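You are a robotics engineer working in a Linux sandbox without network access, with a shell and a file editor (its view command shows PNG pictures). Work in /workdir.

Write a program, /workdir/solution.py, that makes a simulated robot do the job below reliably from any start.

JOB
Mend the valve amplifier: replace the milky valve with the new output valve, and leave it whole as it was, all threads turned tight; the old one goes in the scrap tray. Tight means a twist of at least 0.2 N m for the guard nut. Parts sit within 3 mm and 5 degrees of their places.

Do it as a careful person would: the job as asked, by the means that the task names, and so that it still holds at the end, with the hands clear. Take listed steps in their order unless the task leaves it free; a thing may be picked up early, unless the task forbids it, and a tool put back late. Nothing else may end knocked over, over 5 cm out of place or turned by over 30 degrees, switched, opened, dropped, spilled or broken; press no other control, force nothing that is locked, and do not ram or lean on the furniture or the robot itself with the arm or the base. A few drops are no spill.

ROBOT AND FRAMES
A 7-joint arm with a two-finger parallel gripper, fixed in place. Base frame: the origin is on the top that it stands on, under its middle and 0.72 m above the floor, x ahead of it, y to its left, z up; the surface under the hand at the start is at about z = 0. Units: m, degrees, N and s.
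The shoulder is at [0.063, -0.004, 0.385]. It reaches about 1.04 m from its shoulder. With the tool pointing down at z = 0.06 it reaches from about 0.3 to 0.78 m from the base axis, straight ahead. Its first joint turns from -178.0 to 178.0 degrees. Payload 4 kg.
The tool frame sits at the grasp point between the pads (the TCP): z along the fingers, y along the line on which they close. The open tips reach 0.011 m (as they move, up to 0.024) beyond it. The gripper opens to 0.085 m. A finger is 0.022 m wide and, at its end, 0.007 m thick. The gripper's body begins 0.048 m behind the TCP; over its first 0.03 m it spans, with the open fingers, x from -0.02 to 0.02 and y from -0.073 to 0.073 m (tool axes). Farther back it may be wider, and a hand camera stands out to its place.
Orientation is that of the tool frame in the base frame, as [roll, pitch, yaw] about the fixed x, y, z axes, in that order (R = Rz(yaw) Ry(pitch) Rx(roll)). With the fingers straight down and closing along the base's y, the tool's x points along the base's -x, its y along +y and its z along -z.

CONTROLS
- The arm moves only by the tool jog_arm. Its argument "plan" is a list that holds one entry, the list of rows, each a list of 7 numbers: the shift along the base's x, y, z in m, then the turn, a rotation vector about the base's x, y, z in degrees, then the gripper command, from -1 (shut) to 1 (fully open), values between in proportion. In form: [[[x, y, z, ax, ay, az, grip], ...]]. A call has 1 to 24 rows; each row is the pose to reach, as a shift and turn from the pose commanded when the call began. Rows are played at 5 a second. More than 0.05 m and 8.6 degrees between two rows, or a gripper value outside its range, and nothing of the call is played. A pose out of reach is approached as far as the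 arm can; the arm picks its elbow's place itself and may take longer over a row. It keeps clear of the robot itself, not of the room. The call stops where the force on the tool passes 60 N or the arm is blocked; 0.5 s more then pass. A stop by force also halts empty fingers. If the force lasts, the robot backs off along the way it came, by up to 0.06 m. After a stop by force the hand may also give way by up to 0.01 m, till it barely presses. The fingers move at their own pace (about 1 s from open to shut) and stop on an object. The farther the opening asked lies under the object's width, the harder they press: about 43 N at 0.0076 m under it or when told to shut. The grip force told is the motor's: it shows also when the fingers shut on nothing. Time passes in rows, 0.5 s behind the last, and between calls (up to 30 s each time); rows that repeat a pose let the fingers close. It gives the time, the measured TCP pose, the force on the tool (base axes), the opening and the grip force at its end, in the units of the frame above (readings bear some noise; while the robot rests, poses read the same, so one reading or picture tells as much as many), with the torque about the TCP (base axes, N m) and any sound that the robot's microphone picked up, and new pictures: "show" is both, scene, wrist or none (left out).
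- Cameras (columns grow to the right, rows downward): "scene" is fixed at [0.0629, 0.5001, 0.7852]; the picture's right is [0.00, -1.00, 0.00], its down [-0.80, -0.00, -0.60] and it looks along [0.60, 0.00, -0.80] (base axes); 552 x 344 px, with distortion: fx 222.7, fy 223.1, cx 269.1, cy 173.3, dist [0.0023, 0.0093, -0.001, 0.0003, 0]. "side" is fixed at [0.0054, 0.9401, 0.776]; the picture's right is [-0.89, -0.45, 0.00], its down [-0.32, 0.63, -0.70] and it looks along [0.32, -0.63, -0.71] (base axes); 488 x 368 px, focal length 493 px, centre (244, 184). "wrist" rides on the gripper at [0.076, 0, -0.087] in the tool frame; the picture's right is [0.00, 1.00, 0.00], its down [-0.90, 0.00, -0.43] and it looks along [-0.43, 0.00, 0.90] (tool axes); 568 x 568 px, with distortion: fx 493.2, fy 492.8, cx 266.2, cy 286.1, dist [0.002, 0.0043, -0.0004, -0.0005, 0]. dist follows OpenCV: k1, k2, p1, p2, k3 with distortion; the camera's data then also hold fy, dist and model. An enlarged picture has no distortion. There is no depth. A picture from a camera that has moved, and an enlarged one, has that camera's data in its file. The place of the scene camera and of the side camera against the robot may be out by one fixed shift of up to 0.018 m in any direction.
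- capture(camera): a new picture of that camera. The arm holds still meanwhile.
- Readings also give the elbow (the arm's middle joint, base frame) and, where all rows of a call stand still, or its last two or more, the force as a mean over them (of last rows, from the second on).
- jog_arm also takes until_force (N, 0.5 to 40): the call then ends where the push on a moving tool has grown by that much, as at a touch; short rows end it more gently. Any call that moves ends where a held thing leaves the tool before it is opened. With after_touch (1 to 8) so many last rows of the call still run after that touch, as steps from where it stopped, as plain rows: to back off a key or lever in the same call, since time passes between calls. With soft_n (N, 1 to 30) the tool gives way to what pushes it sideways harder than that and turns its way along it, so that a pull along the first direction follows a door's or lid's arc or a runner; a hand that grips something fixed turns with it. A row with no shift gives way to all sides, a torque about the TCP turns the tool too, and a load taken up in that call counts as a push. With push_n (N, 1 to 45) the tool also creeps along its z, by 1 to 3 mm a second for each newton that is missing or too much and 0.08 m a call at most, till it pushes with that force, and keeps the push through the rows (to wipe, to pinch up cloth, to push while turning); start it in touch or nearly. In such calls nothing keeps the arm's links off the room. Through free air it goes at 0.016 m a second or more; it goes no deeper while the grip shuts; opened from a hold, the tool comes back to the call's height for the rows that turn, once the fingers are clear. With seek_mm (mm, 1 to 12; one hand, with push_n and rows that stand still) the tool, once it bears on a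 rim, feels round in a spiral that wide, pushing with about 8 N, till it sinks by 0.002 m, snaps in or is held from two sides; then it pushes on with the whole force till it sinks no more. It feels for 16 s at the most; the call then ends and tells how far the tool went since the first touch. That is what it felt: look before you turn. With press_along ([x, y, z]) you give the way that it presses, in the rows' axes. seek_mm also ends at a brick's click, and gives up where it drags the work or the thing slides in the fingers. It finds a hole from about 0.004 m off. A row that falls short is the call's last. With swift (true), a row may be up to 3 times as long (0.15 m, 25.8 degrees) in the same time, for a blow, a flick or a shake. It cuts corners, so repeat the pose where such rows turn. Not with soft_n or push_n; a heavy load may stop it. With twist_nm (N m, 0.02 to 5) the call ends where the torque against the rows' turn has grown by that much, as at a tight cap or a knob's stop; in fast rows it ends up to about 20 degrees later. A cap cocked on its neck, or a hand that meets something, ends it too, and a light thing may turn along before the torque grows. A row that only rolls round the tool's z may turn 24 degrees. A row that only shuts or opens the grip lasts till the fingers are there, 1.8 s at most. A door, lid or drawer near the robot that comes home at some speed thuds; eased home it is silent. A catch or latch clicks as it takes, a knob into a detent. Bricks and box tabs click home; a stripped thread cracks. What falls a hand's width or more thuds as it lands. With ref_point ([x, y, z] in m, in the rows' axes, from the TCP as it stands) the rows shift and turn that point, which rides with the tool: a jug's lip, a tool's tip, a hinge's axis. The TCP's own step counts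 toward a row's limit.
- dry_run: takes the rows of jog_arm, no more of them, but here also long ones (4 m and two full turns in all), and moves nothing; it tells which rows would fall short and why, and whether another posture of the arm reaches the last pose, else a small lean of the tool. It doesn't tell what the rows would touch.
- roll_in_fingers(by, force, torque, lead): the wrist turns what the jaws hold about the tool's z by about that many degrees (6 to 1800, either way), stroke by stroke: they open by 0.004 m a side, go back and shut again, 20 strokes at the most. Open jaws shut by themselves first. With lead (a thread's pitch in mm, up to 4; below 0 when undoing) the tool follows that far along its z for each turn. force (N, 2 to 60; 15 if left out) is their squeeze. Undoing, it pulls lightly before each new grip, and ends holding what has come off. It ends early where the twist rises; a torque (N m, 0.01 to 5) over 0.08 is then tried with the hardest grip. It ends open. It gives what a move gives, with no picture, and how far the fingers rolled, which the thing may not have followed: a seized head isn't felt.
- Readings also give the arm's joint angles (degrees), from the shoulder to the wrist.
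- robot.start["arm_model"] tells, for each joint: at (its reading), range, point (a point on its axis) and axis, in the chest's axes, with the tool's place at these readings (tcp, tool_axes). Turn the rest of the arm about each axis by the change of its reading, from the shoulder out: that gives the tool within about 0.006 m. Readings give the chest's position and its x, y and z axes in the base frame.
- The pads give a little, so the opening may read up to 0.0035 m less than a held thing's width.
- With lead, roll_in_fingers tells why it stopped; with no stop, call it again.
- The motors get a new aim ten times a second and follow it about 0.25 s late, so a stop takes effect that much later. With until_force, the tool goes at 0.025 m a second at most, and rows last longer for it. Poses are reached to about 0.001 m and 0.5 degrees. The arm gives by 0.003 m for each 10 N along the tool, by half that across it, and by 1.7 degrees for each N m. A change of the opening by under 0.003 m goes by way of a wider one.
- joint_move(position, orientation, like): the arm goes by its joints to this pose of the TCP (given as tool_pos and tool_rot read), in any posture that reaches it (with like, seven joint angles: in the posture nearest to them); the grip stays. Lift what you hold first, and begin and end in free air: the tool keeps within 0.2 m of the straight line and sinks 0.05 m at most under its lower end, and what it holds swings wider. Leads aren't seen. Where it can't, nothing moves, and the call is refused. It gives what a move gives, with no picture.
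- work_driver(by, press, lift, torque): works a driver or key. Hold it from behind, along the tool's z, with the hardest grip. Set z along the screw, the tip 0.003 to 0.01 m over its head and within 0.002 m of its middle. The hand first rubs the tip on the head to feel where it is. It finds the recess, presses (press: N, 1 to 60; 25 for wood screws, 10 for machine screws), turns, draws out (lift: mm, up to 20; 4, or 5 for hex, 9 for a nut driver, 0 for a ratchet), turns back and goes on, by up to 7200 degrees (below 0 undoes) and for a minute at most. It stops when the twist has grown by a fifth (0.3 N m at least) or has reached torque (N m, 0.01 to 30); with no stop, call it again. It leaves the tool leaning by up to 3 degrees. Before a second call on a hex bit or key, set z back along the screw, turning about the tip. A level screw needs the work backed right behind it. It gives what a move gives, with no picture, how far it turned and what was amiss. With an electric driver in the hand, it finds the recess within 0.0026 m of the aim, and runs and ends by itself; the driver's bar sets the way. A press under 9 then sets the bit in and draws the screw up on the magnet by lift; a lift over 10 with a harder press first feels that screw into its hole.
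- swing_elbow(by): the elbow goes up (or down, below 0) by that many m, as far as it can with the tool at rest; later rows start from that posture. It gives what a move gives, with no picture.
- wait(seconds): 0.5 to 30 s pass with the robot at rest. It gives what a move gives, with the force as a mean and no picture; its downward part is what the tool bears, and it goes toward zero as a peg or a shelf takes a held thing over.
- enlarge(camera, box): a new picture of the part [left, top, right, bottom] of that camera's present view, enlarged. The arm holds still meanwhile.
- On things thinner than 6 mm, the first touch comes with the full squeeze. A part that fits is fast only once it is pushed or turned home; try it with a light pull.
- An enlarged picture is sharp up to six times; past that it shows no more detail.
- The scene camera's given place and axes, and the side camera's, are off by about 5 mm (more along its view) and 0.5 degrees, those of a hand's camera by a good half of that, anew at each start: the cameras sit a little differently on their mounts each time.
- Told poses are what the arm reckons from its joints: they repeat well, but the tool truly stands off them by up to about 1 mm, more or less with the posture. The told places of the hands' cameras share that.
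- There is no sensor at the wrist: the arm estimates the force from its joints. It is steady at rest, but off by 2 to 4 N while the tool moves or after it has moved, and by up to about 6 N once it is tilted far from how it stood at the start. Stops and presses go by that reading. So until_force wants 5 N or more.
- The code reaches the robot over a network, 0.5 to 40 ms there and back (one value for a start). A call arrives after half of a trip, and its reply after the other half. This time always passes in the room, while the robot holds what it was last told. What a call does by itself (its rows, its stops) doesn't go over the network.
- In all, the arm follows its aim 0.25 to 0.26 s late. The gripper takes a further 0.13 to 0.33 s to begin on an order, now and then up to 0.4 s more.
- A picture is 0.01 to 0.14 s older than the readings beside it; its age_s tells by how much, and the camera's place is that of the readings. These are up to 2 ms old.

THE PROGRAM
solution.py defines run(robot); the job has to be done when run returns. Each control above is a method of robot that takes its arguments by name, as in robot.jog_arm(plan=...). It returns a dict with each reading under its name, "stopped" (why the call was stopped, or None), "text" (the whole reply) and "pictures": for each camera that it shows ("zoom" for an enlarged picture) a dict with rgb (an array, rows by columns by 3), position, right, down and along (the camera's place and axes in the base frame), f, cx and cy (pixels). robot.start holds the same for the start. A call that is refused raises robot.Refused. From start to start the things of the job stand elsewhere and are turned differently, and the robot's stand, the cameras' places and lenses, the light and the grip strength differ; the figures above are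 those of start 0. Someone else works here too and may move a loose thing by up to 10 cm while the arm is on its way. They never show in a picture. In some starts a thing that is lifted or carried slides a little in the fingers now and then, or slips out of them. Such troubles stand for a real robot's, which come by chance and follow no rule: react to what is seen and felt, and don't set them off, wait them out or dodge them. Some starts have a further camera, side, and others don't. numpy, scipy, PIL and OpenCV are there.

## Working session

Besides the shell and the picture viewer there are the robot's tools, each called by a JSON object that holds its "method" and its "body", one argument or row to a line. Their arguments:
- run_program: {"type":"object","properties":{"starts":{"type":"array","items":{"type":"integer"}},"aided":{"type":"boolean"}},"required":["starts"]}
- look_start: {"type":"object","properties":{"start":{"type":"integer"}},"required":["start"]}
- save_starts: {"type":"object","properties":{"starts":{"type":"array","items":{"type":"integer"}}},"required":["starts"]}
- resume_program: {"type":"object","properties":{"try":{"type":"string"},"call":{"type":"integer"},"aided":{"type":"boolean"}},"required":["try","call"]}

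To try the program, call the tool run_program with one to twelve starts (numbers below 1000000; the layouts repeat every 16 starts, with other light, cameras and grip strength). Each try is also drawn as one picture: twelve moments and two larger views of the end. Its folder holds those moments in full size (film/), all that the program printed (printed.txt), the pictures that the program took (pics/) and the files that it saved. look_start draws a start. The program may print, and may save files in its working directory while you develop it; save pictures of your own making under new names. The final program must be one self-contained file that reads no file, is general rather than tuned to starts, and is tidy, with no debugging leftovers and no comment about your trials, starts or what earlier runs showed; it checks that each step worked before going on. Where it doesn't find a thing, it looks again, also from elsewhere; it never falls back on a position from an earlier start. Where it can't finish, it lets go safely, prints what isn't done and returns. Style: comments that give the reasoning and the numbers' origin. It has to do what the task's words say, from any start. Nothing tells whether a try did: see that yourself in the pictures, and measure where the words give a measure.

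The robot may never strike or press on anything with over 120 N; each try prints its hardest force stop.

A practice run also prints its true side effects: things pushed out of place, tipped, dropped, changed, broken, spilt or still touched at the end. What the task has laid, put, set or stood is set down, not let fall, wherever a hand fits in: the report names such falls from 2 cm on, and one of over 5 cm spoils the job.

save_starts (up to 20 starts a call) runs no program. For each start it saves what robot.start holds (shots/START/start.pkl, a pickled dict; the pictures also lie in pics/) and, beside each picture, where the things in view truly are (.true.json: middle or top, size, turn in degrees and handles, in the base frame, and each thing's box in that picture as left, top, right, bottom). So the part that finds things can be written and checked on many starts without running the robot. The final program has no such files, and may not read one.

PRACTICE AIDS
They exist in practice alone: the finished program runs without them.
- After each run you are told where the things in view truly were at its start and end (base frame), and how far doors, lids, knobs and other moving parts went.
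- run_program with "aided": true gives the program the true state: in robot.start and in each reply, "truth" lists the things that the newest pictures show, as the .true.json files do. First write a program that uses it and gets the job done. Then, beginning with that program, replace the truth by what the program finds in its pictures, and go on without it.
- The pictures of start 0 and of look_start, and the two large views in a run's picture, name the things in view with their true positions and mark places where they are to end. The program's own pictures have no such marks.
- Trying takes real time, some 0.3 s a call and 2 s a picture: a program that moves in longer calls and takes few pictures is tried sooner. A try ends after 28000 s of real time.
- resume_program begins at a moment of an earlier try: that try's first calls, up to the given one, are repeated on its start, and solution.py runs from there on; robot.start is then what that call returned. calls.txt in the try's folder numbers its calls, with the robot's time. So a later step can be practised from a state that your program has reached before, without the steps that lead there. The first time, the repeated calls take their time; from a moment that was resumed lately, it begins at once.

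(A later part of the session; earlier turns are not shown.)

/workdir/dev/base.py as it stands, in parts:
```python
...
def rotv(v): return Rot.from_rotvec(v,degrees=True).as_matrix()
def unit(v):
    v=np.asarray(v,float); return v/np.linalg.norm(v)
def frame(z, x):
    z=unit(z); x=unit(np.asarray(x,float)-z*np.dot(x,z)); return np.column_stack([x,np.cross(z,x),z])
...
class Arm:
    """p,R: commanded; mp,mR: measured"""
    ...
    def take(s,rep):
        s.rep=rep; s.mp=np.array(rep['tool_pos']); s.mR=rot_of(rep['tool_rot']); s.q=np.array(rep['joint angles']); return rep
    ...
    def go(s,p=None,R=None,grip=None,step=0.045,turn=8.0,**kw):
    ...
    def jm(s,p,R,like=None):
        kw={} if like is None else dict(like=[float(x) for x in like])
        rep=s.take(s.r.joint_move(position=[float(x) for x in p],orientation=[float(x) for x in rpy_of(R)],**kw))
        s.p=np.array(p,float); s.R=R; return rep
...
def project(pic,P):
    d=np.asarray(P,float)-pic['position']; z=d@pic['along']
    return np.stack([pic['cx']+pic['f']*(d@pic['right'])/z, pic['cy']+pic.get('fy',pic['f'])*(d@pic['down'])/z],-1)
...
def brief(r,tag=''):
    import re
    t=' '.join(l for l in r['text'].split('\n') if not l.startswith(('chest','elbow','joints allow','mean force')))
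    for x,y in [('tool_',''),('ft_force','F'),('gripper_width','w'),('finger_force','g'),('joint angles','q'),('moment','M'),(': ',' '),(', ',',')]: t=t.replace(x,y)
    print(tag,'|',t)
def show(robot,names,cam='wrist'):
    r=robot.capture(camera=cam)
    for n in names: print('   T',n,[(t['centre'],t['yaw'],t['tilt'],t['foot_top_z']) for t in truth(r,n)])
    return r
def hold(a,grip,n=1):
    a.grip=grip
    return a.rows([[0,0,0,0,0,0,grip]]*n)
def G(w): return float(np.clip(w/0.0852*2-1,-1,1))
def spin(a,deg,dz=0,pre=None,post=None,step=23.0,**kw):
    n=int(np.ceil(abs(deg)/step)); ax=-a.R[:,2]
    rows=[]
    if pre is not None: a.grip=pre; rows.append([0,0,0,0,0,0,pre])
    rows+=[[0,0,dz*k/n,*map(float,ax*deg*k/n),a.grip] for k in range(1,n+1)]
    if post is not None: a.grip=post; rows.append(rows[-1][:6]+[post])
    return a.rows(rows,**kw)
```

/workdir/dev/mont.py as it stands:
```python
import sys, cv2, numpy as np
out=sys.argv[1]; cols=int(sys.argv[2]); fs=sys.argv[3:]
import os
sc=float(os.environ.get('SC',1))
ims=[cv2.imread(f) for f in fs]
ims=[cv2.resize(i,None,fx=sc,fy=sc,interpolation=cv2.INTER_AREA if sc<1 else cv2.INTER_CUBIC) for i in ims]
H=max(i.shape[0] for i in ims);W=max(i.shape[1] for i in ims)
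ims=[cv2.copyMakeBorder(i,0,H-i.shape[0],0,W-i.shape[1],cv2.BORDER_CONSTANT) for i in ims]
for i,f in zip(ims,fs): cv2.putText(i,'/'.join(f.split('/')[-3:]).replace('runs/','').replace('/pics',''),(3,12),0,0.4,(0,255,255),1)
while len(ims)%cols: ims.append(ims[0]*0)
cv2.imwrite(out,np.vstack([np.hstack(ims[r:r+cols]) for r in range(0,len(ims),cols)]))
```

{"method": "run_program", "body": {
  "starts": [0,2,6],
  "aided": true
}}

```text
start 0: the program ran to its end; ended at 94 s after 12 calls; force stops 0; side effects: none; picture: runs/010_start0/film.png
truly, at the start (base frame, m): valve guard middle [0.29, 0.39, 0.158], turned -90.0 degrees; rectifier valve middle [0.29, 0.446, 0.111], turned -90.0 degrees; new output valve middle [0.381, 0.635, 0.025], turned 28.0 degrees; red driver valve middle [0.29, 0.334, 0.111], turned -90.0 degrees; guard nut middle [0.29, 0.495, 0.172], turned -90.0 degrees; guard nut middle [0.29, 0.285, 0.172], turned -90.0 degrees; milky valve middle [0.29, 0.39, 0.111], turned -90.0 degrees; scrap tray inside top [0.315, 0.168, 0.013], turned -90.0 degrees; boom microphone middle [0.58, 0.08, 0.287], turned 90.0 degrees; valve amplifier middle [0.319, 0.39, 0.092], turned -90.0 degrees; amplifier leaflet middle [0.599, 0.465, 0.133], turned -82.0 degrees; red work board middle [0.315, 0.39, 0.013], turned -90.0 degrees; scrap tray middle [0.315, 0.168, 0.023], turned -90.0 degrees
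truly, at the end (base frame, m): valve guard middle [0.29, 0.39, 0.158], turned -90.0 degrees; rectifier valve middle [0.29, 0.446, 0.111], turned -90.0 degrees; new output valve middle [0.381, 0.635, 0.025], turned 28.0 degrees; red driver valve middle [0.29, 0.334, 0.111], turned -90.0 degrees; guard nut middle [0.29, 0.495, 0.172], turned -90.0 degrees; guard nut middle [0.29, 0.285, 0.172], turned -90.0 degrees; milky valve middle [0.29, 0.39, 0.111], turned -90.0 degrees; scrap tray inside top [0.315, 0.168, 0.013], turned -90.0 degrees; boom microphone middle [0.58, 0.08, 0.287], turned 90.0 degrees; valve amplifier middle [0.319, 0.39, 0.092], turned -90.0 degrees; amplifier leaflet middle [0.599, 0.465, 0.133], turned -82.0 degrees; red work board middle [0.315, 0.39, 0.013], turned -90.0 degrees; scrap tray middle [0.315, 0.168, 0.023], turned -90.0 degrees
0 8211 [([0.381, 0.635, 0.025], 28.0, 92, [0.007, 0.042])]
15 8222 [([0.381, 0.635, 0.025], 28.0, 92, [0.007, 0.042])]
30 8231 [([0.381, 0.635, 0.025], 28.0, 92, [0.007, 0.042])]
45 8242 [([0.381, 0.635, 0.025], 28.0, 92, [0.007, 0.042])]
60 8252 [([0.381, 0.635, 0.025], 28.0, 92, [0.007, 0.042])]
75 8263 [([0.381, 0.635, 0.025], 28.0, 92, [0.007, 0.042])]

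start 2: the program ran to its end; ended at 93 s after 12 calls; force stops 0; side effects: none; picture: runs/010_start2/film.png
truly, at the start (base frame, m): valve guard middle [0.481, 0.141, 0.158], turned -135.0 degrees; rectifier valve middle [0.52, 0.181, 0.111], turned -135.0 degrees; new output valve middle [0.716, 0.248, 0.024], turned 89.0 degrees; red driver valve middle [0.441, 0.102, 0.111], turned -135.0 degrees; guard nut middle [0.555, 0.216, 0.172], turned -135.0 degrees; guard nut middle [0.407, 0.067, 0.172], turned -135.0 degrees; milky valve middle [0.481, 0.141, 0.111], turned -135.0 degrees; scrap tray inside top [0.342, -0.033, 0.013], turned -135.0 degrees; valve amplifier middle [0.501, 0.121, 0.092], turned -135.0 degrees; red work board middle [0.499, 0.124, 0.013], turned -135.0 degrees; scrap tray middle [0.342, -0.033, 0.023], turned -135.0 degrees; boom microphone middle [0.467, -0.283, 0.287], turned 45.0 degrees
truly, at the end (base frame, m): valve guard middle [0.481, 0.141, 0.158], turned -135.0 degrees; rectifier valve middle [0.52, 0.181, 0.111], turned -135.0 degrees; new output valve middle [0.716, 0.248, 0.024], turned 89.0 degrees; red driver valve middle [0.441, 0.102, 0.111], turned -135.0 degrees; guard nut middle [0.555, 0.216, 0.172], turned -135.0 degrees; guard nut middle [0.407, 0.067, 0.172], turned -135.0 degrees; milky valve middle [0.481, 0.141, 0.111], turned -135.0 degrees; scrap tray inside top [0.342, -0.033, 0.013], turned -135.0 degrees; valve amplifier middle [0.501, 0.121, 0.092], turned -135.0 degrees; red work board middle [0.499, 0.124, 0.013], turned -135.0 degrees; scrap tray middle [0.342, -0.033, 0.023], turned -135.0 degrees; boom microphone middle [0.467, -0.283, 0.287], turned 45.0 degrees
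0 8213 [([0.716, 0.248, 0.024], 89.0, 91, [0.004, 0.045])]
15 8226 [([0.716, 0.248, 0.024], 89.0, 91, [0.004, 0.045])]
30 8235 [([0.716, 0.248, 0.024], 89.0, 91, [0.004, 0.045])]
45 8245 [([0.716, 0.248, 0.024], 89.0, 91, [0.004, 0.045])]
60 8255 [([0.716, 0.248, 0.024], 89.0, 91, [0.004, 0.045])]
75 8265 [([0.716, 0.248, 0.024], 89.0, 91, [0.004, 0.045])]

start 6: the program ran to its end; ended at 93 s after 12 calls; force stops 0; side effects: none; picture: runs/010_start6/film.png
truly, at the start (base frame, m): valve guard middle [0.29, 0.49, 0.158], turned -90.0 degrees; rectifier valve middle [0.29, 0.546, 0.111], turned -90.0 degrees; new output valve middle [0.256, 0.769, 0.023], turned -9.0 degrees; red driver valve middle [0.29, 0.434, 0.111], turned -90.0 degrees; guard nut middle [0.29, 0.595, 0.172], turned -90.0 degrees; guard nut middle [0.29, 0.385, 0.172], turned -90.0 degrees; milky valve middle [0.29, 0.49, 0.111], turned -90.0 degrees; scrap tray inside top [0.315, 0.268, 0.013], turned -90.0 degrees
truly, at the end (base frame, m): valve guard middle [0.29, 0.49, 0.158], turned -90.0 degrees; rectifier valve middle [0.29, 0.546, 0.111], turned -90.0 degrees; new output valve middle [0.256, 0.769, 0.023], turned -9.0 degrees; red driver valve middle [0.29, 0.434, 0.111], turned -90.0 degrees; guard nut middle [0.29, 0.595, 0.172], turned -90.0 degrees; guard nut middle [0.29, 0.385, 0.172], turned -90.0 degrees; milky valve middle [0.29, 0.49, 0.111], turned -90.0 degrees; scrap tray inside top [0.315, 0.268, 0.013], turned -90.0 degrees
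0 8211 [([0.256, 0.769, 0.023], -9.0, 90, [0.001, 0.045])]
15 8222 [([0.256, 0.769, 0.023], -9.0, 90, [0.001, 0.045])]
30 8232 [([0.256, 0.769, 0.023], -9.0, 90, [0.001, 0.045])]
45 8242 [([0.256, 0.769, 0.023], -9.0, 90, [0.001, 0.045])]
60 8252 [([0.256, 0.769, 0.023], -9.0, 90, [0.001, 0.045])]
75 8263 [([0.256, 0.769, 0.023], -9.0, 90, [0.001, 0.045])]
```

```bash
cd /workdir; SC=0.85 python3 dev/mont.py /tmp/m0.png 4 $(for i in $(seq 0 15); do echo shots/$i/pics/000_side.png; done); SC=0.7 python3 dev/mont.py /tmp/m1.png 4 $(for i in $(seq 0 15); do echo shots/$i/pics/000_wrist.png; done)
```

```text
(no output)
```

View /tmp/m0.png

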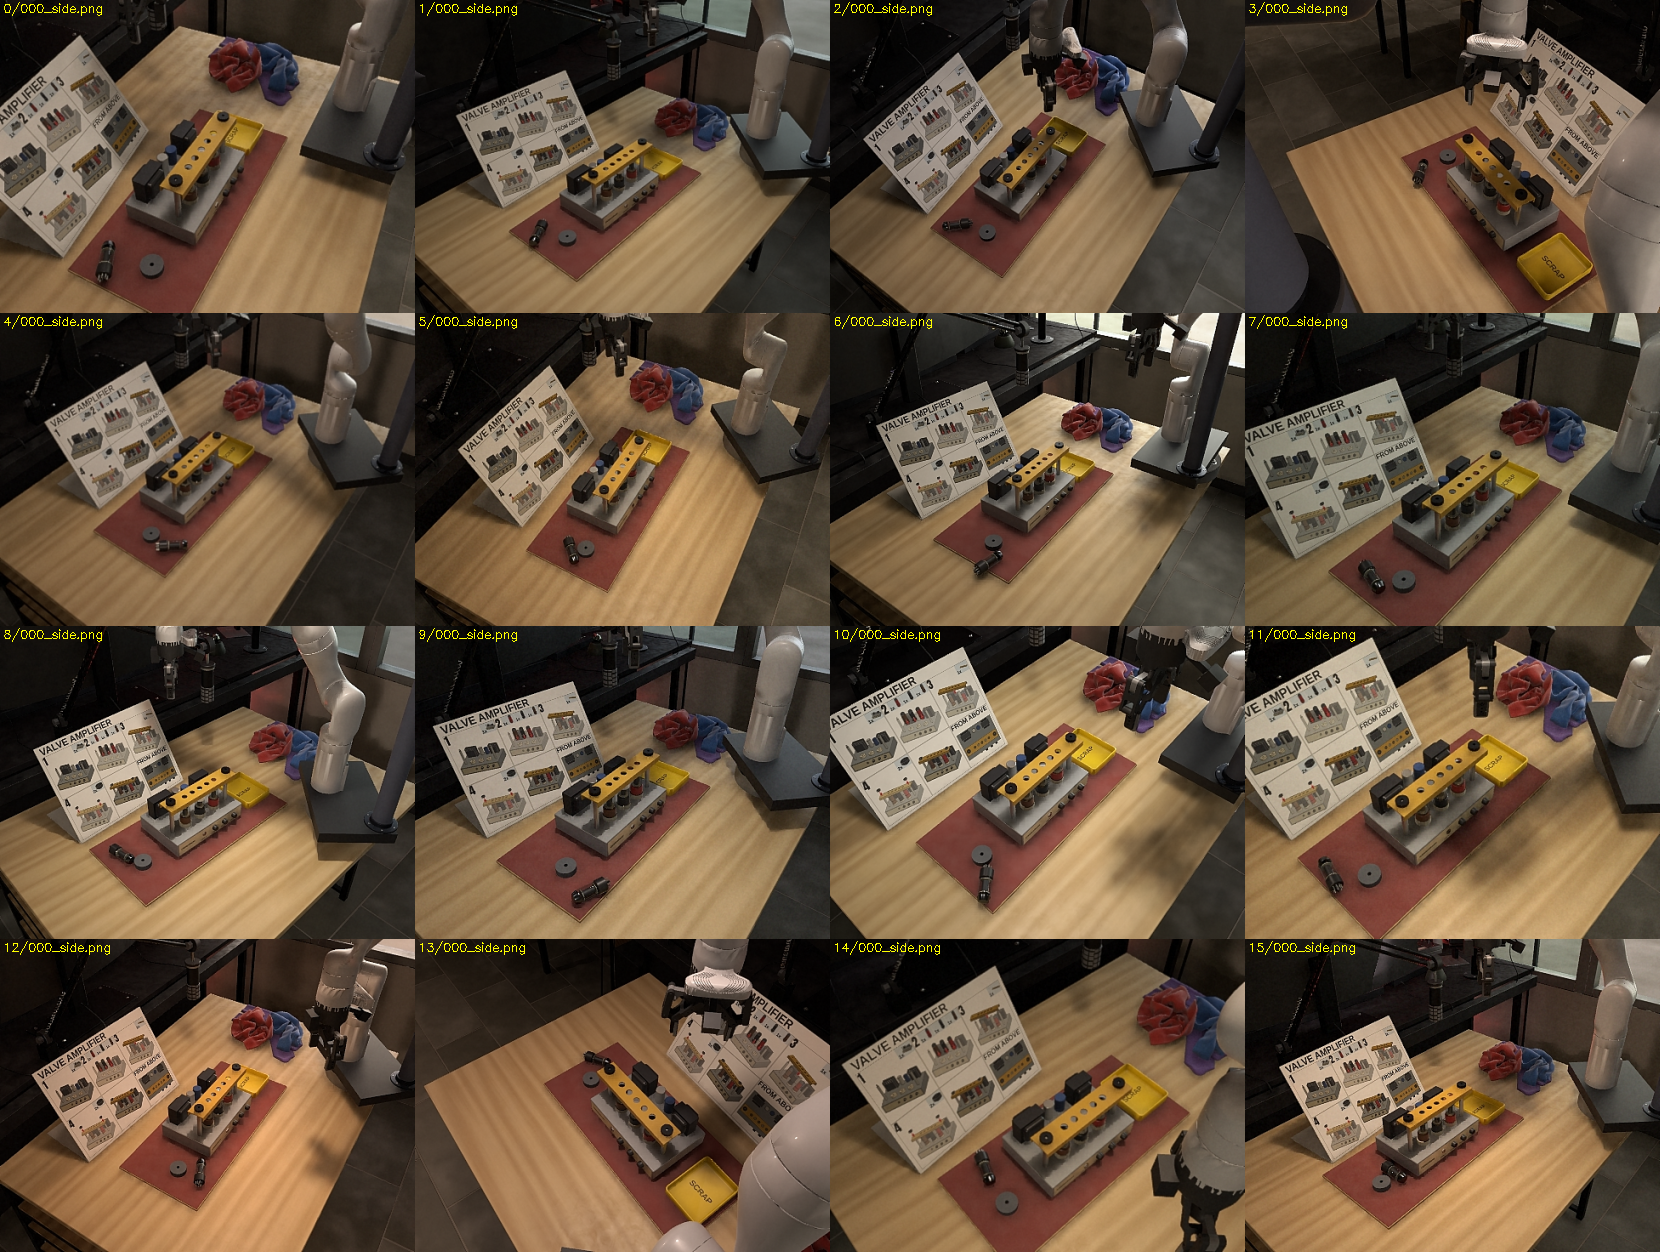

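View /tmp/m1.png

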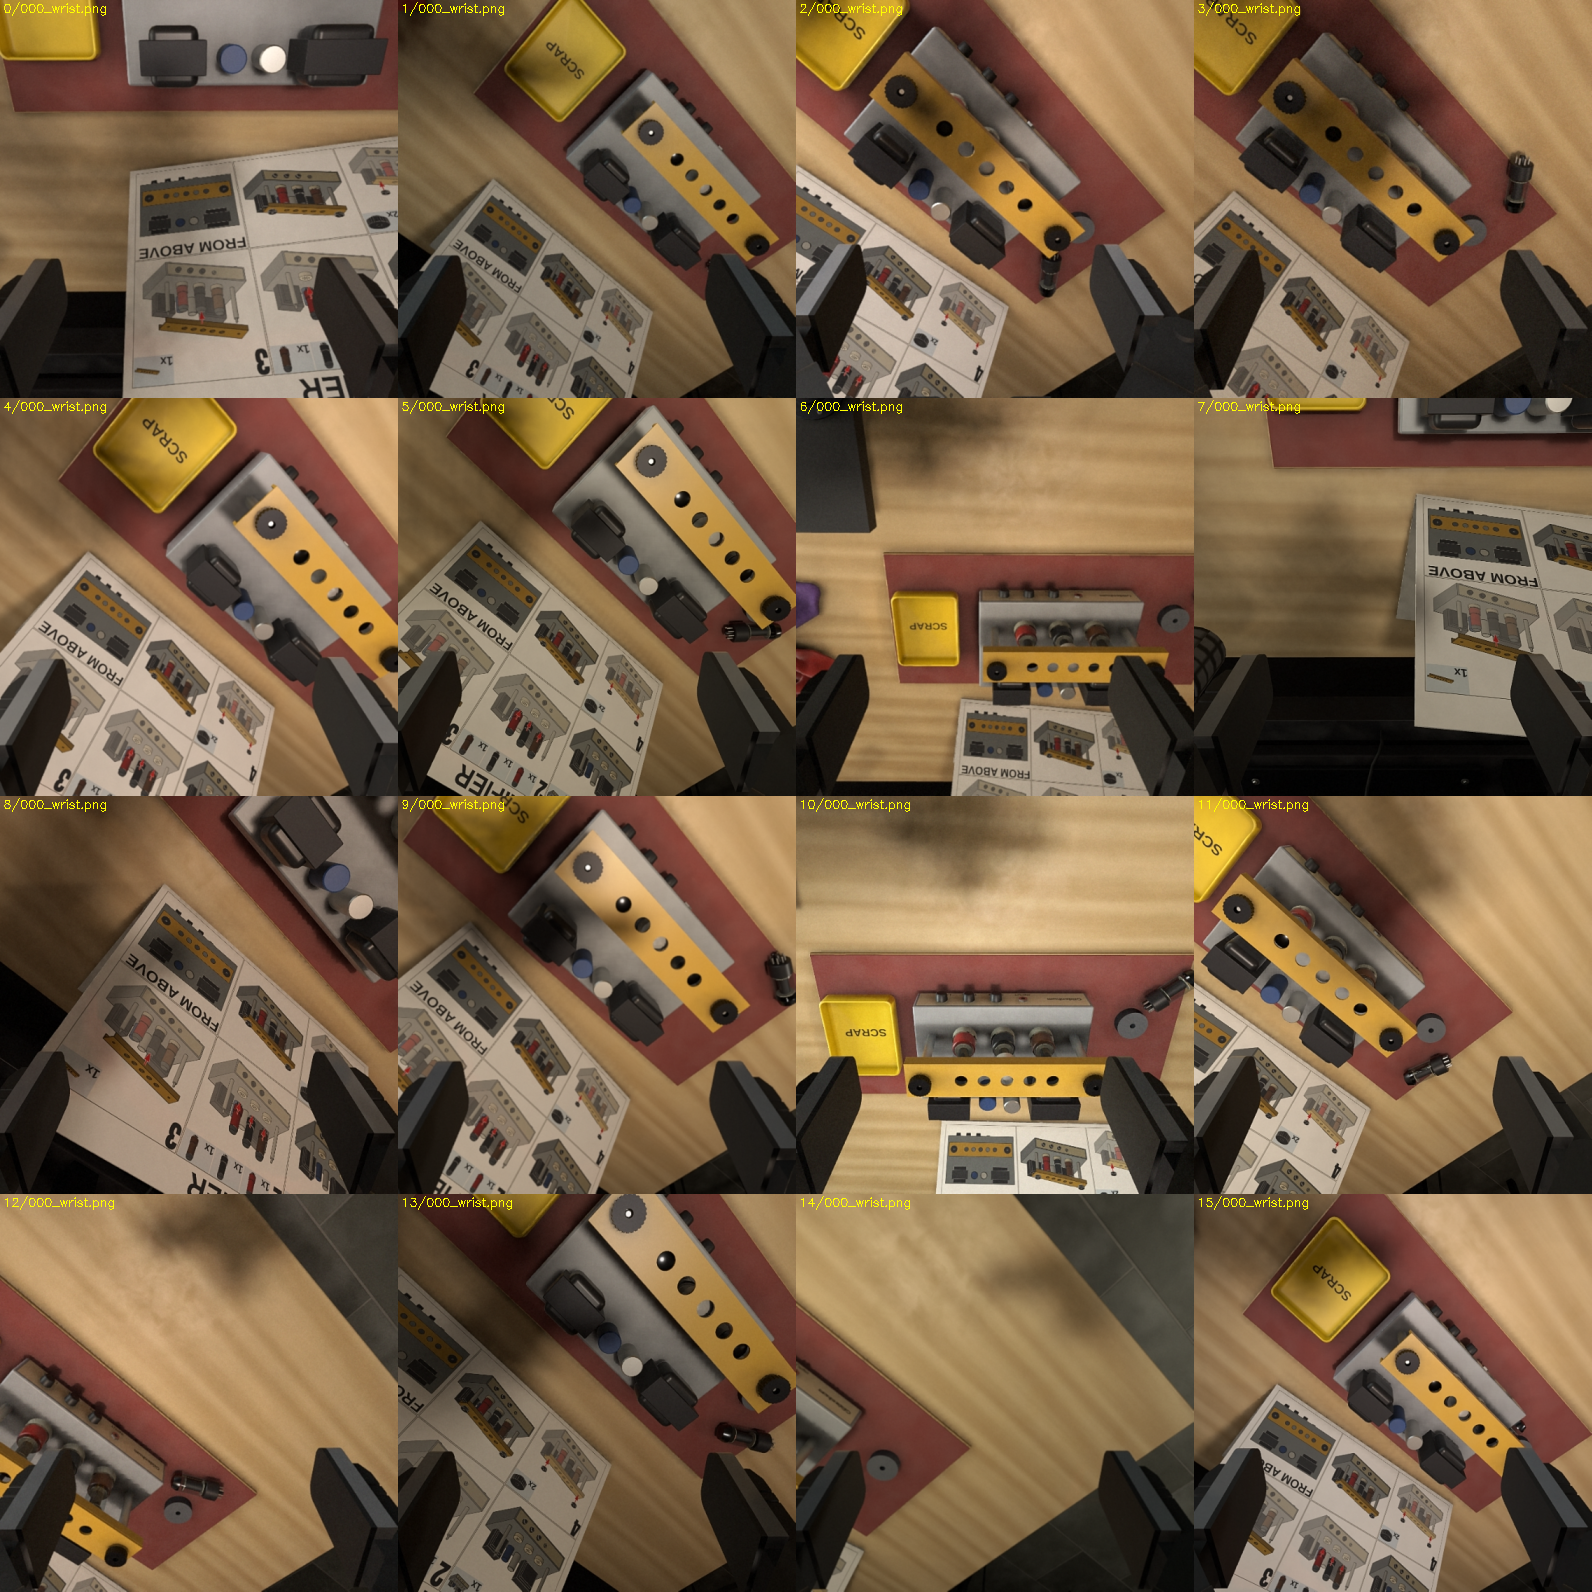

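```bash
cd /workdir; cat > dev/meas.py <<'E'
import numpy as np, cv2, pickle, json, sys
sys.path.insert(0,'/workdir/dev')
from base import *
def loadpic(png):
    j=json.load(open(png.replace('.png','.json')))
    for k in ('position','right','down','along'): j[k]=np.array(j[k])
    j['rgb']=cv2.imread(png)[:,:,::-1].copy(); return j
def ampT(c,yaw):
    a=np.radians(yaw); return np.array([c[0],c[1],0]), np.array([[np.cos(a),-np.sin(a),0],[np.sin(a),np.cos(a),0],[0,0,1]])
def rect(pic,T,z,ur,vr,res,grid=0.05,gain=1.0):
    us=np.arange(ur[0],ur[1],res); vs=np.arange(vr[1],vr[0],-res)
    U,V=np.meshgrid(us,vs); P=np.stack([U,V,U*0+z],-1)@T[1].T+T[0]
    q=project(pic,P).astype(np.float32)
    im=cv2.remap(pic['rgb'][:,:,::-1].copy(),q[...,0],q[...,1],cv2.INTER_CUBIC)
    im=np.clip(im*gain,0,255).astype(np.uint8)
    for u in np.arange(np.ceil(ur[0]/grid)*grid,ur[1],grid):
        x=int(round((u-ur[0])/res)); im[::4,x]=(255,255,0); cv2.putText(im,'%d'%round(u*1000),(x+2,10),0,0.35,(0,255,255),1)
    for v in np.arange(np.ceil(vr[0]/grid)*grid,vr[1],grid):
        y=min(int(round((vr[1]-v)/res)),im.shape[0]-1); im[y,::4]=(255,255,0); cv2.putText(im,'%d'%round(v*1000),(2,y-2),0,0.35,(0,255,255),1)
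    return im
def ray(pic,px):
    return unit(pic['along']+pic['right']*(px[0]-pic['cx'])/pic['f']+pic['down']*(px[1]-pic['cy'])/pic.get('fy',pic['f']))
def tri(obs):
    A=np.zeros((3,3)); b=np.zeros(3)
    for pic,px in obs:
        d=ray(pic,px); M=np.eye(3)-np.outer(d,d); A+=M; b+=M@pic['position']
    return np.linalg.solve(A,b)
def onz(pic,px,z):
    d=ray(pic,px); return pic['position']+d*(z-pic['position'][2])/d[2]
E
python3 - <<'E'
import sys; sys.path.insert(0,'dev')
from meas import *
T0=ampT([0.29,0.39],-90)
a=rect(loadpic('shots/0/pics/000_scene.png'),T0,0.0,(-0.6,0.7),(-0.5,0.5),0.0016,0.1)
b=rect(loadpic('shots/10/pics/000_scene.png'),ampT([0.29,0.49],-90),0.0,(-0.6,0.7),(-0.5,0.5),0.0016,0.1)
I=(np.zeros(3),np.eye(3))
c=rect(loadpic('shots/10/pics/000_scene.png'),I,0.1,(-0.6,0.7),(-0.4,0.6),0.0016,0.1,1.6)
d=rect(loadpic('shots/13/pics/000_scene.png'),I,0.1,(-0.6,0.7),(-0.4,0.6),0.0016,0.1,1.6)
cv2.imwrite('/tmp/m0.png',np.vstack([np.hstack([a,b]),np.hstack([c,d])]))
E
```

```text
(no output)
```

View /tmp/m0.png

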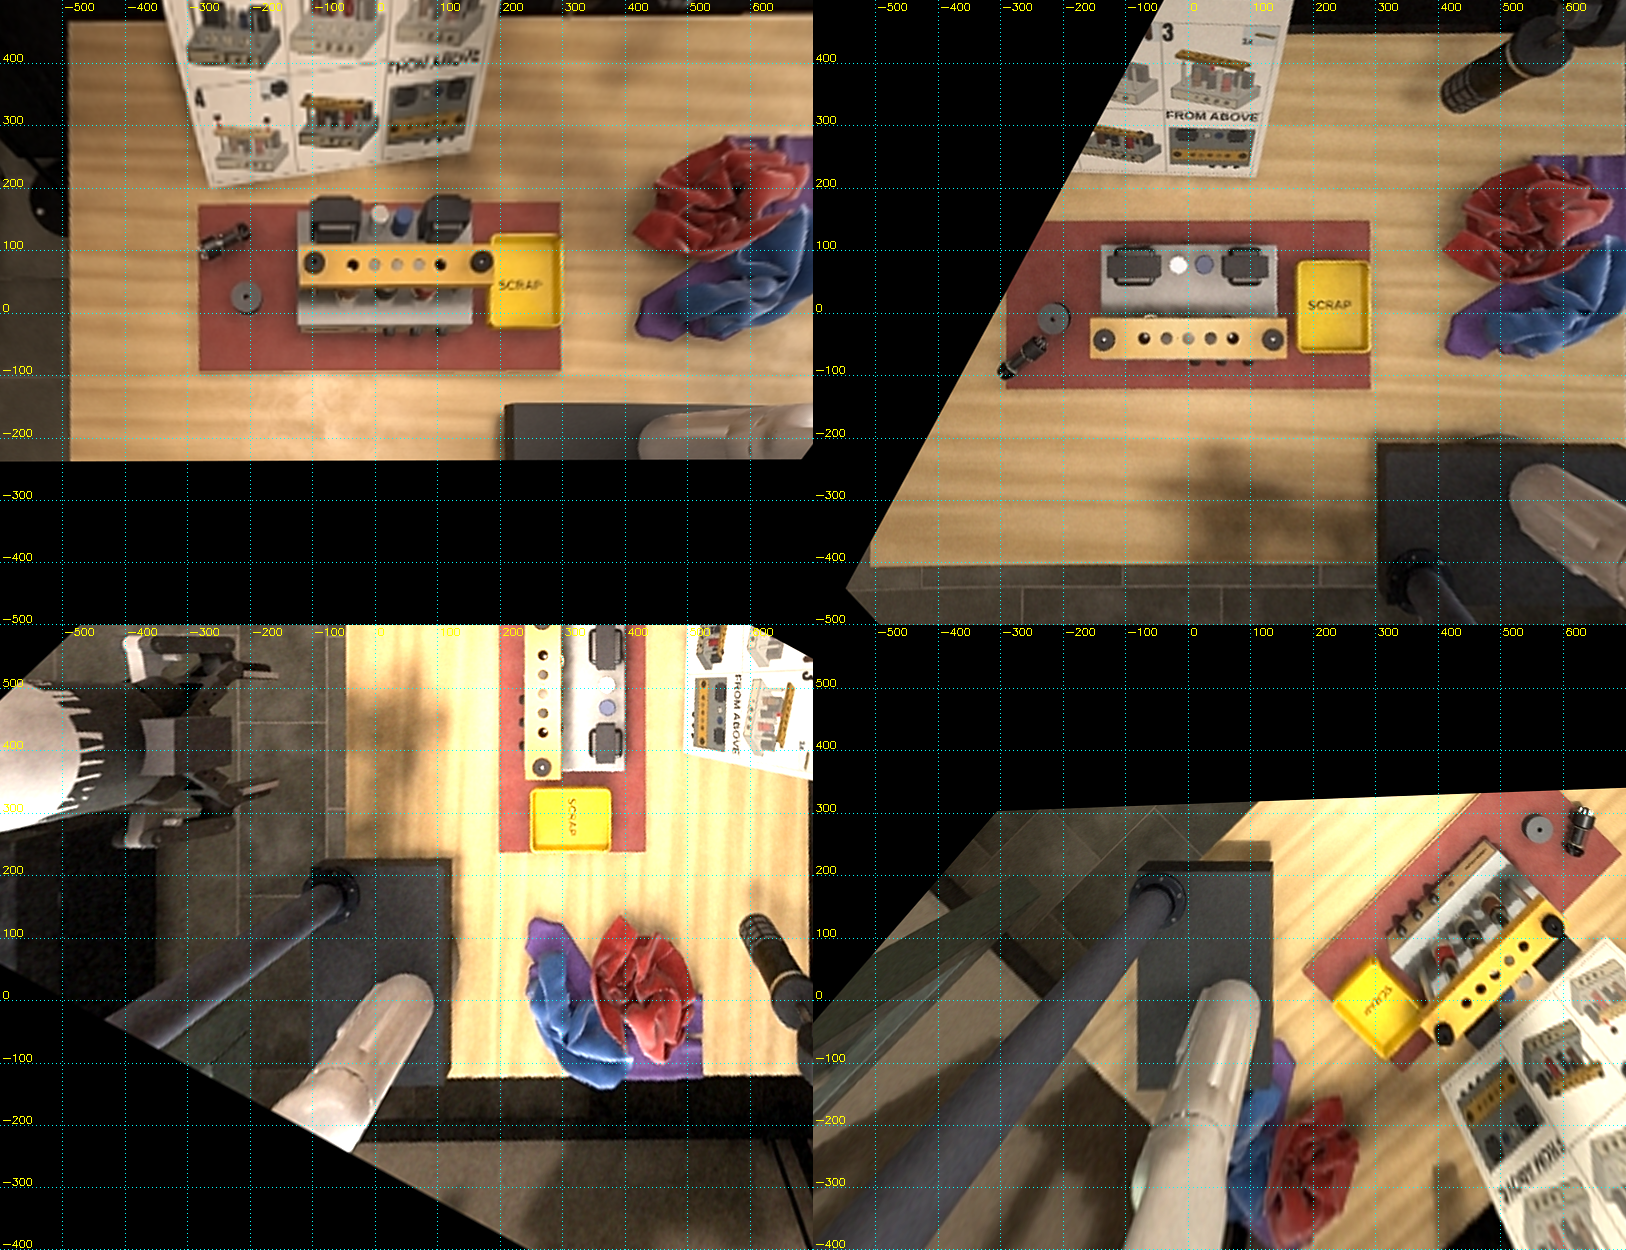

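```bash
cd /workdir; python3 - <<'E'
import sys; sys.path.insert(0,'dev')
from meas import *
T0=ampT([0.29,0.39],-90)
L=lambda f: pickle.load(open(f,'rb'))
top=L('runs/003_start0/top.pkl'); new=L('runs/003_start0/new.pkl'); ng=L('runs/005_start0/noguard.pkl'); st=loadpic('shots/0/pics/000_wrist.png')
ims=[]
for pic,z in [(top,0.065),(new,0.065),(st,0.11),(new,0.12),(ng,0.11),(ng,0.12)]:
    im=rect(pic,T0,z,(-0.25,0.17),(-0.08,0.15),0.0005,0.02,1.5); cv2.putText(im,str(z),(400,30),0,0.7,(0,0,255),2); ims.append(im)
cv2.imwrite('/tmp/m0.png',np.vstack([np.hstack(ims[i:i+2]) for i in (0,2,4)]))
E
```

```text
(no output)
```

View /tmp/m0.png

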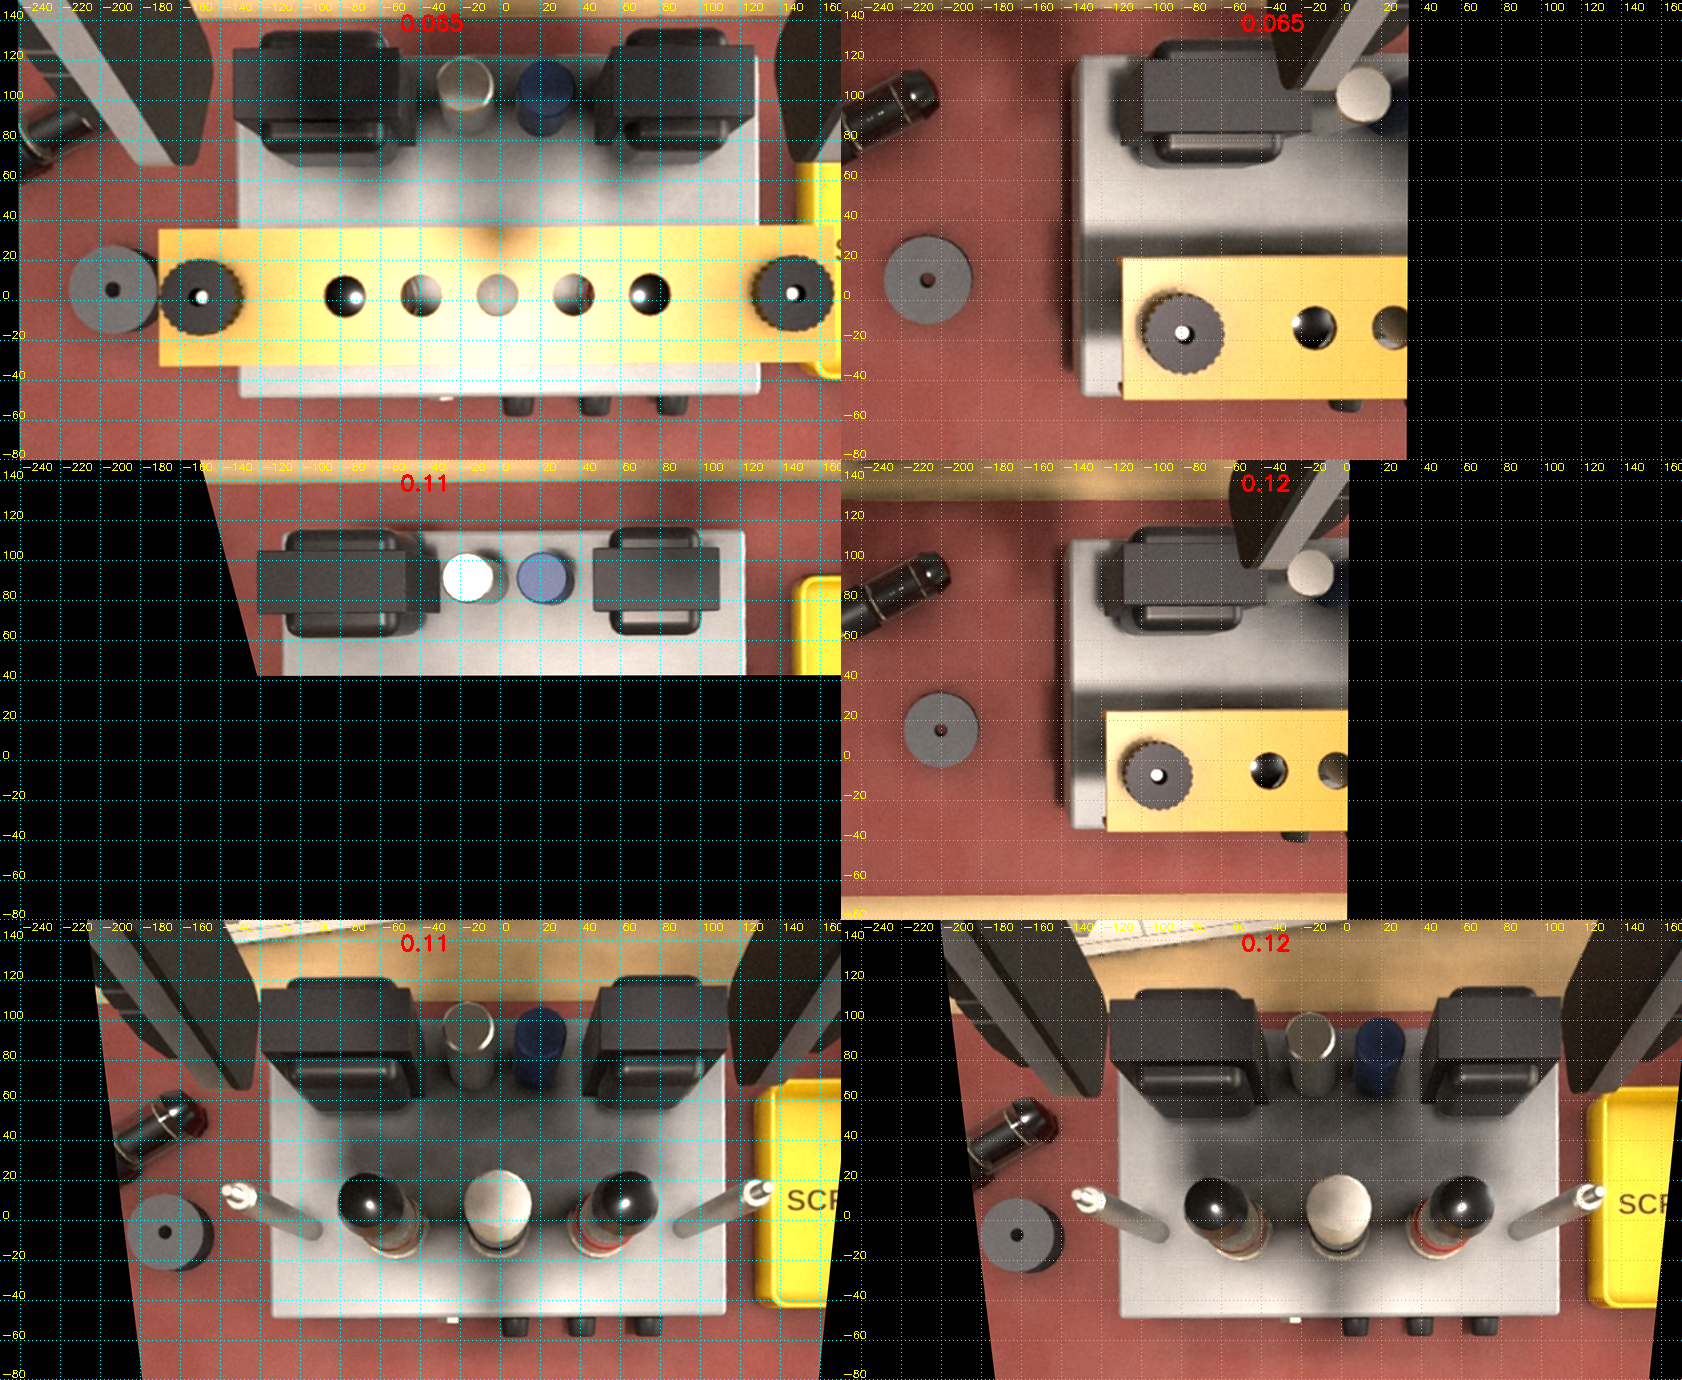

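```bash
cd /workdir; cat > dev/e8.py <<'E'
def mf(a,tag):
    r=a.take(a.r.wait(seconds=0.5)); brief(r,tag); return r
def run(robot):
    a=Arm(robot); a.grip=G(0.023)
    R1=frame(-Z,[0,-1,0]); R0=frame(-Z,[-1,0,0])
    a.go([0.29,0.39,0.15],R1); a.go([0.29,0.39,0.1355],R1,step=0.003); hold(a,G(0.05))
    a.go([0.29,0.39,0.22],R1)
    a.go([0.086,0.39,0.22],R1,grip=0.7)
    a.go([0.086,0.39,0.0225],R1); hold(a,-1)
    a.go([0.086,0.39,0.21],R1)
    a.go([0.29,0.39,0.21],R1)
    show(robot,['valve guard'])
    for off in ([0,0.003],[0,0.002],[0,0.001],[0.002,0],[0,0]):
        p=np.array([0.29+off[0],0.39+off[1],0.19])
        a.go(p,R1); show(robot,['valve guard'])
        brief(a.go(p-[0,0,0.024],R1,until_force=6,step=0.003),f'guard {off}')
        show(robot,['valve guard'])
    hold(a,0.7); a.go([0.29,0.39,0.23],R1); show(robot,['valve guard'])
    a.go([0.15,0.329,0.23],R0,grip=0)
    a.go([0.15,0.329,0.0255],R0); brief(hold(a,-1),'nut')
    a.go([0.15,0.329,0.23],R0)
    Rn=rotv([0,0,15])@R0
    a.go([0.29,0.285,0.21],Rn)
    brief(a.jm(a.p,Rn,[20,30,-35,115,25,45,125]),'jm')
    for off in ([0,0.003],[0,0.002],[0,0.001],[0,0]):
        p=np.array([0.29+off[0],0.285+off[1],0.204])
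        a.go(p,Rn); show(robot,['guard nut'])
        brief(a.go(p-[0,0,0.014],Rn,until_force=6,step=0.002),f'nut {off}')
        show(robot,['guard nut'])
    Rs=a.R.copy()
    for i in range(10):
        r=spin(a,-264,dz=-0.00073,pre=-1,step=12.01,twist_nm=0.3); brief(r,'turn')
        show(robot,['guard nut'])
        if r['stopped']: break
        brief(spin(a,264,pre=G(0.036),step=12.01),'back')
    for i in range(8):
        brief(spin(a,-3),'tight')
E
cat dev/base.py dev/e8.py > solution.py
```

```text
(no output)
```

{"method": "resume_program", "body": {
  "try": "runs/006_start0",
  "call": 95,
  "aided": true
}}

```text
start 0: the program ran to its end; ended at 300 s after 65 calls; force stops 0; side effects: mend nut1 is still touched; picture: runs/011_start0/film.png
truly, at the start (base frame, m): valve guard middle [0.29, 0.39, 0.158], turned -90.0 degrees; rectifier valve middle [0.29, 0.446, 0.111], turned -90.0 degrees; new output valve middle [0.381, 0.635, 0.025], turned 28.0 degrees; red driver valve middle [0.29, 0.334, 0.111], turned -90.0 degrees; guard nut middle [0.29, 0.495, 0.172], turned -90.0 degrees; guard nut middle [0.29, 0.285, 0.172], turned -90.0 degrees; milky valve middle [0.29, 0.39, 0.111], turned -90.0 degrees; scrap tray inside top [0.315, 0.168, 0.013], turned -90.0 degrees; boom microphone middle [0.58, 0.08, 0.287], turned 90.0 degrees; valve amplifier middle [0.319, 0.39, 0.092], turned -90.0 degrees; amplifier leaflet middle [0.599, 0.465, 0.133], turned -82.0 degrees; red work board middle [0.315, 0.39, 0.013], turned -90.0 degrees; scrap tray middle [0.315, 0.168, 0.023], turned -90.0 degrees
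truly, at the end (base frame, m): valve guard middle [0.29, 0.389, 0.159], turned -90.0 degrees; rectifier valve middle [0.29, 0.446, 0.111], turned -90.0 degrees; new output valve middle [0.353, 0.618, 0.025], turned -145.0 degrees; red driver valve middle [0.29, 0.334, 0.111], turned -90.0 degrees; guard nut middle [0.149, 0.451, 0.007], turned 67.0 degrees; guard nut middle [0.29, 0.285, 0.178], turned 105.0 degrees; milky valve middle [0.29, 0.39, 0.111], turned -91.0 degrees; scrap tray inside top [0.315, 0.168, 0.013], turned -90.0 degrees; valve amplifier middle [0.319, 0.39, 0.092], turned -90.0 degrees; scrap tray middle [0.315, 0.168, 0.023], turned -90.0 degrees; red work board middle [0.315, 0.39, 0.013], turned -90.0 degrees; boom microphone middle [0.58, 0.08, 0.287], turned 90.0 degrees; amplifier leaflet middle [0.599, 0.465, 0.133], turned -82.0 degrees
 guard nut [([0.149, 0.451, 0.007], 67.0, 0, [0.0, 0.013]), ([0.29, 0.285, 0.184], 161.0, 0, [0.178, 0.191])]
STOP stopped in row 5: the force on the tool changed by as much as was asked; the commanded pose now lies on the row's line, as far along as the tool got
nut [0, 0] | time 292.5 pos [0.2908,0.2847,0.1975] rot [-180.0,-0.2,-165.0] F [-0.5,-1.4,0.2] M [0.0,-0.05,0.01] w 0.0252 g 42.6 q [25.3,31.0,-35.0,117.5,27.3,39.7,117.0] stopped in row 5 the force on the tool changed by as much as was asked; the commanded pose now lies on the row's line,as far along as the tool got
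   T guard nut [([0.149, 0.451, 0.007], 67.0, 0, [0.0, 0.013]), ([0.29, 0.285, 0.178], 161.0, 0, [0.172, 0.185])]
STOP stopped in row 5: the torque grew by the amount asked; the commanded pose is now the measured one
turn | time 294.4 pos [0.2909,0.2847,0.1974] rot [-179.7,-0.3,162.0] F [-0.9,0.1,0.1] M [-0.09,-0.16,0.17] w 0.0252 g 43.2 q [31.1,29.1,-26.5,117.5,20.3,38.1,91.1] stopped in row 5 the torque grew by the amount asked; the commanded pose is now the measured one
   T guard nut [([0.149, 0.451, 0.007], 67.0, 0, [0.0, 0.013]), ([0.29, 0.285, 0.178], 129.0, 0, [0.172, 0.185])]
tight | time 295.2 pos [0.2909,0.2847,0.1974] rot [-179.7,-0.3,159.3] F [-0.8,0.6,0.9] M [-0.05,-0.13,0.22] w 0.0252 g 42.9 q [31.7,29.0,-25.8,117.5,19.7,38.0,88.9]
tight | time 296.0 pos [0.2909,0.2847,0.1974] rot [-179.7,-0.2,156.3] F [-0.7,-0.6,1.9] M [-0.12,-0.15,0.19] w 0.0252 g 42.9 q [32.2,28.8,-25.0,117.5,19.1,37.9,86.5]
tight | time 296.7 pos [0.2909,0.2846,0.1974] rot [-179.7,-0.2,153.3] F [-0.8,0.1,1.2] M [-0.03,-0.13,0.06] w 0.0252 g 42.8 q [32.8,28.7,-24.2,117.6,18.4,37.7,84.2]
tight | time 297.4 pos [0.2909,0.2846,0.1974] rot [-179.7,-0.2,150.4] F [-0.7,0.8,0.9] M [-0.18,-0.09,0.09] w 0.0252 g 42.8 q [33.3,28.5,-23.4,117.6,17.8,37.6,81.9]
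tight | time 298.2 pos [0.2909,0.2846,0.1973] rot [-179.6,-0.2,147.3] F [-1.1,0.5,-0.1] M [-0.23,-0.15,0.15] w 0.0252 g 43.1 q [33.9,28.4,-22.6,117.6,17.1,37.5,79.5]
tight | time 298.9 pos [0.2909,0.2846,0.1973] rot [-179.6,-0.2,144.4] F [-0.5,-0.5,-1.1] M [-0.07,-0.09,0.15] w 0.0252 g 43.0 q [34.4,28.3,-21.8,117.6,16.5,37.4,77.2]
tight | time 299.7 pos [0.2909,0.2846,0.1973] rot [-179.6,-0.2,141.3] F [-0.5,-1.1,-0.5] M [0.06,-0.17,0.07] w 0.0252 g 42.8 q [35.0,28.1,-21.0,117.6,15.8,37.3,74.8]
tight | time 300.4 pos [0.2909,0.2846,0.1973] rot [-179.6,-0.2,138.1] F [-1.1,-0.3,-0.2] M [0.01,-0.06,0.21] w 0.0252 g 42.8 q [35.6,28.0,-20.2,117.7,15.1,37.2,72.3]
```

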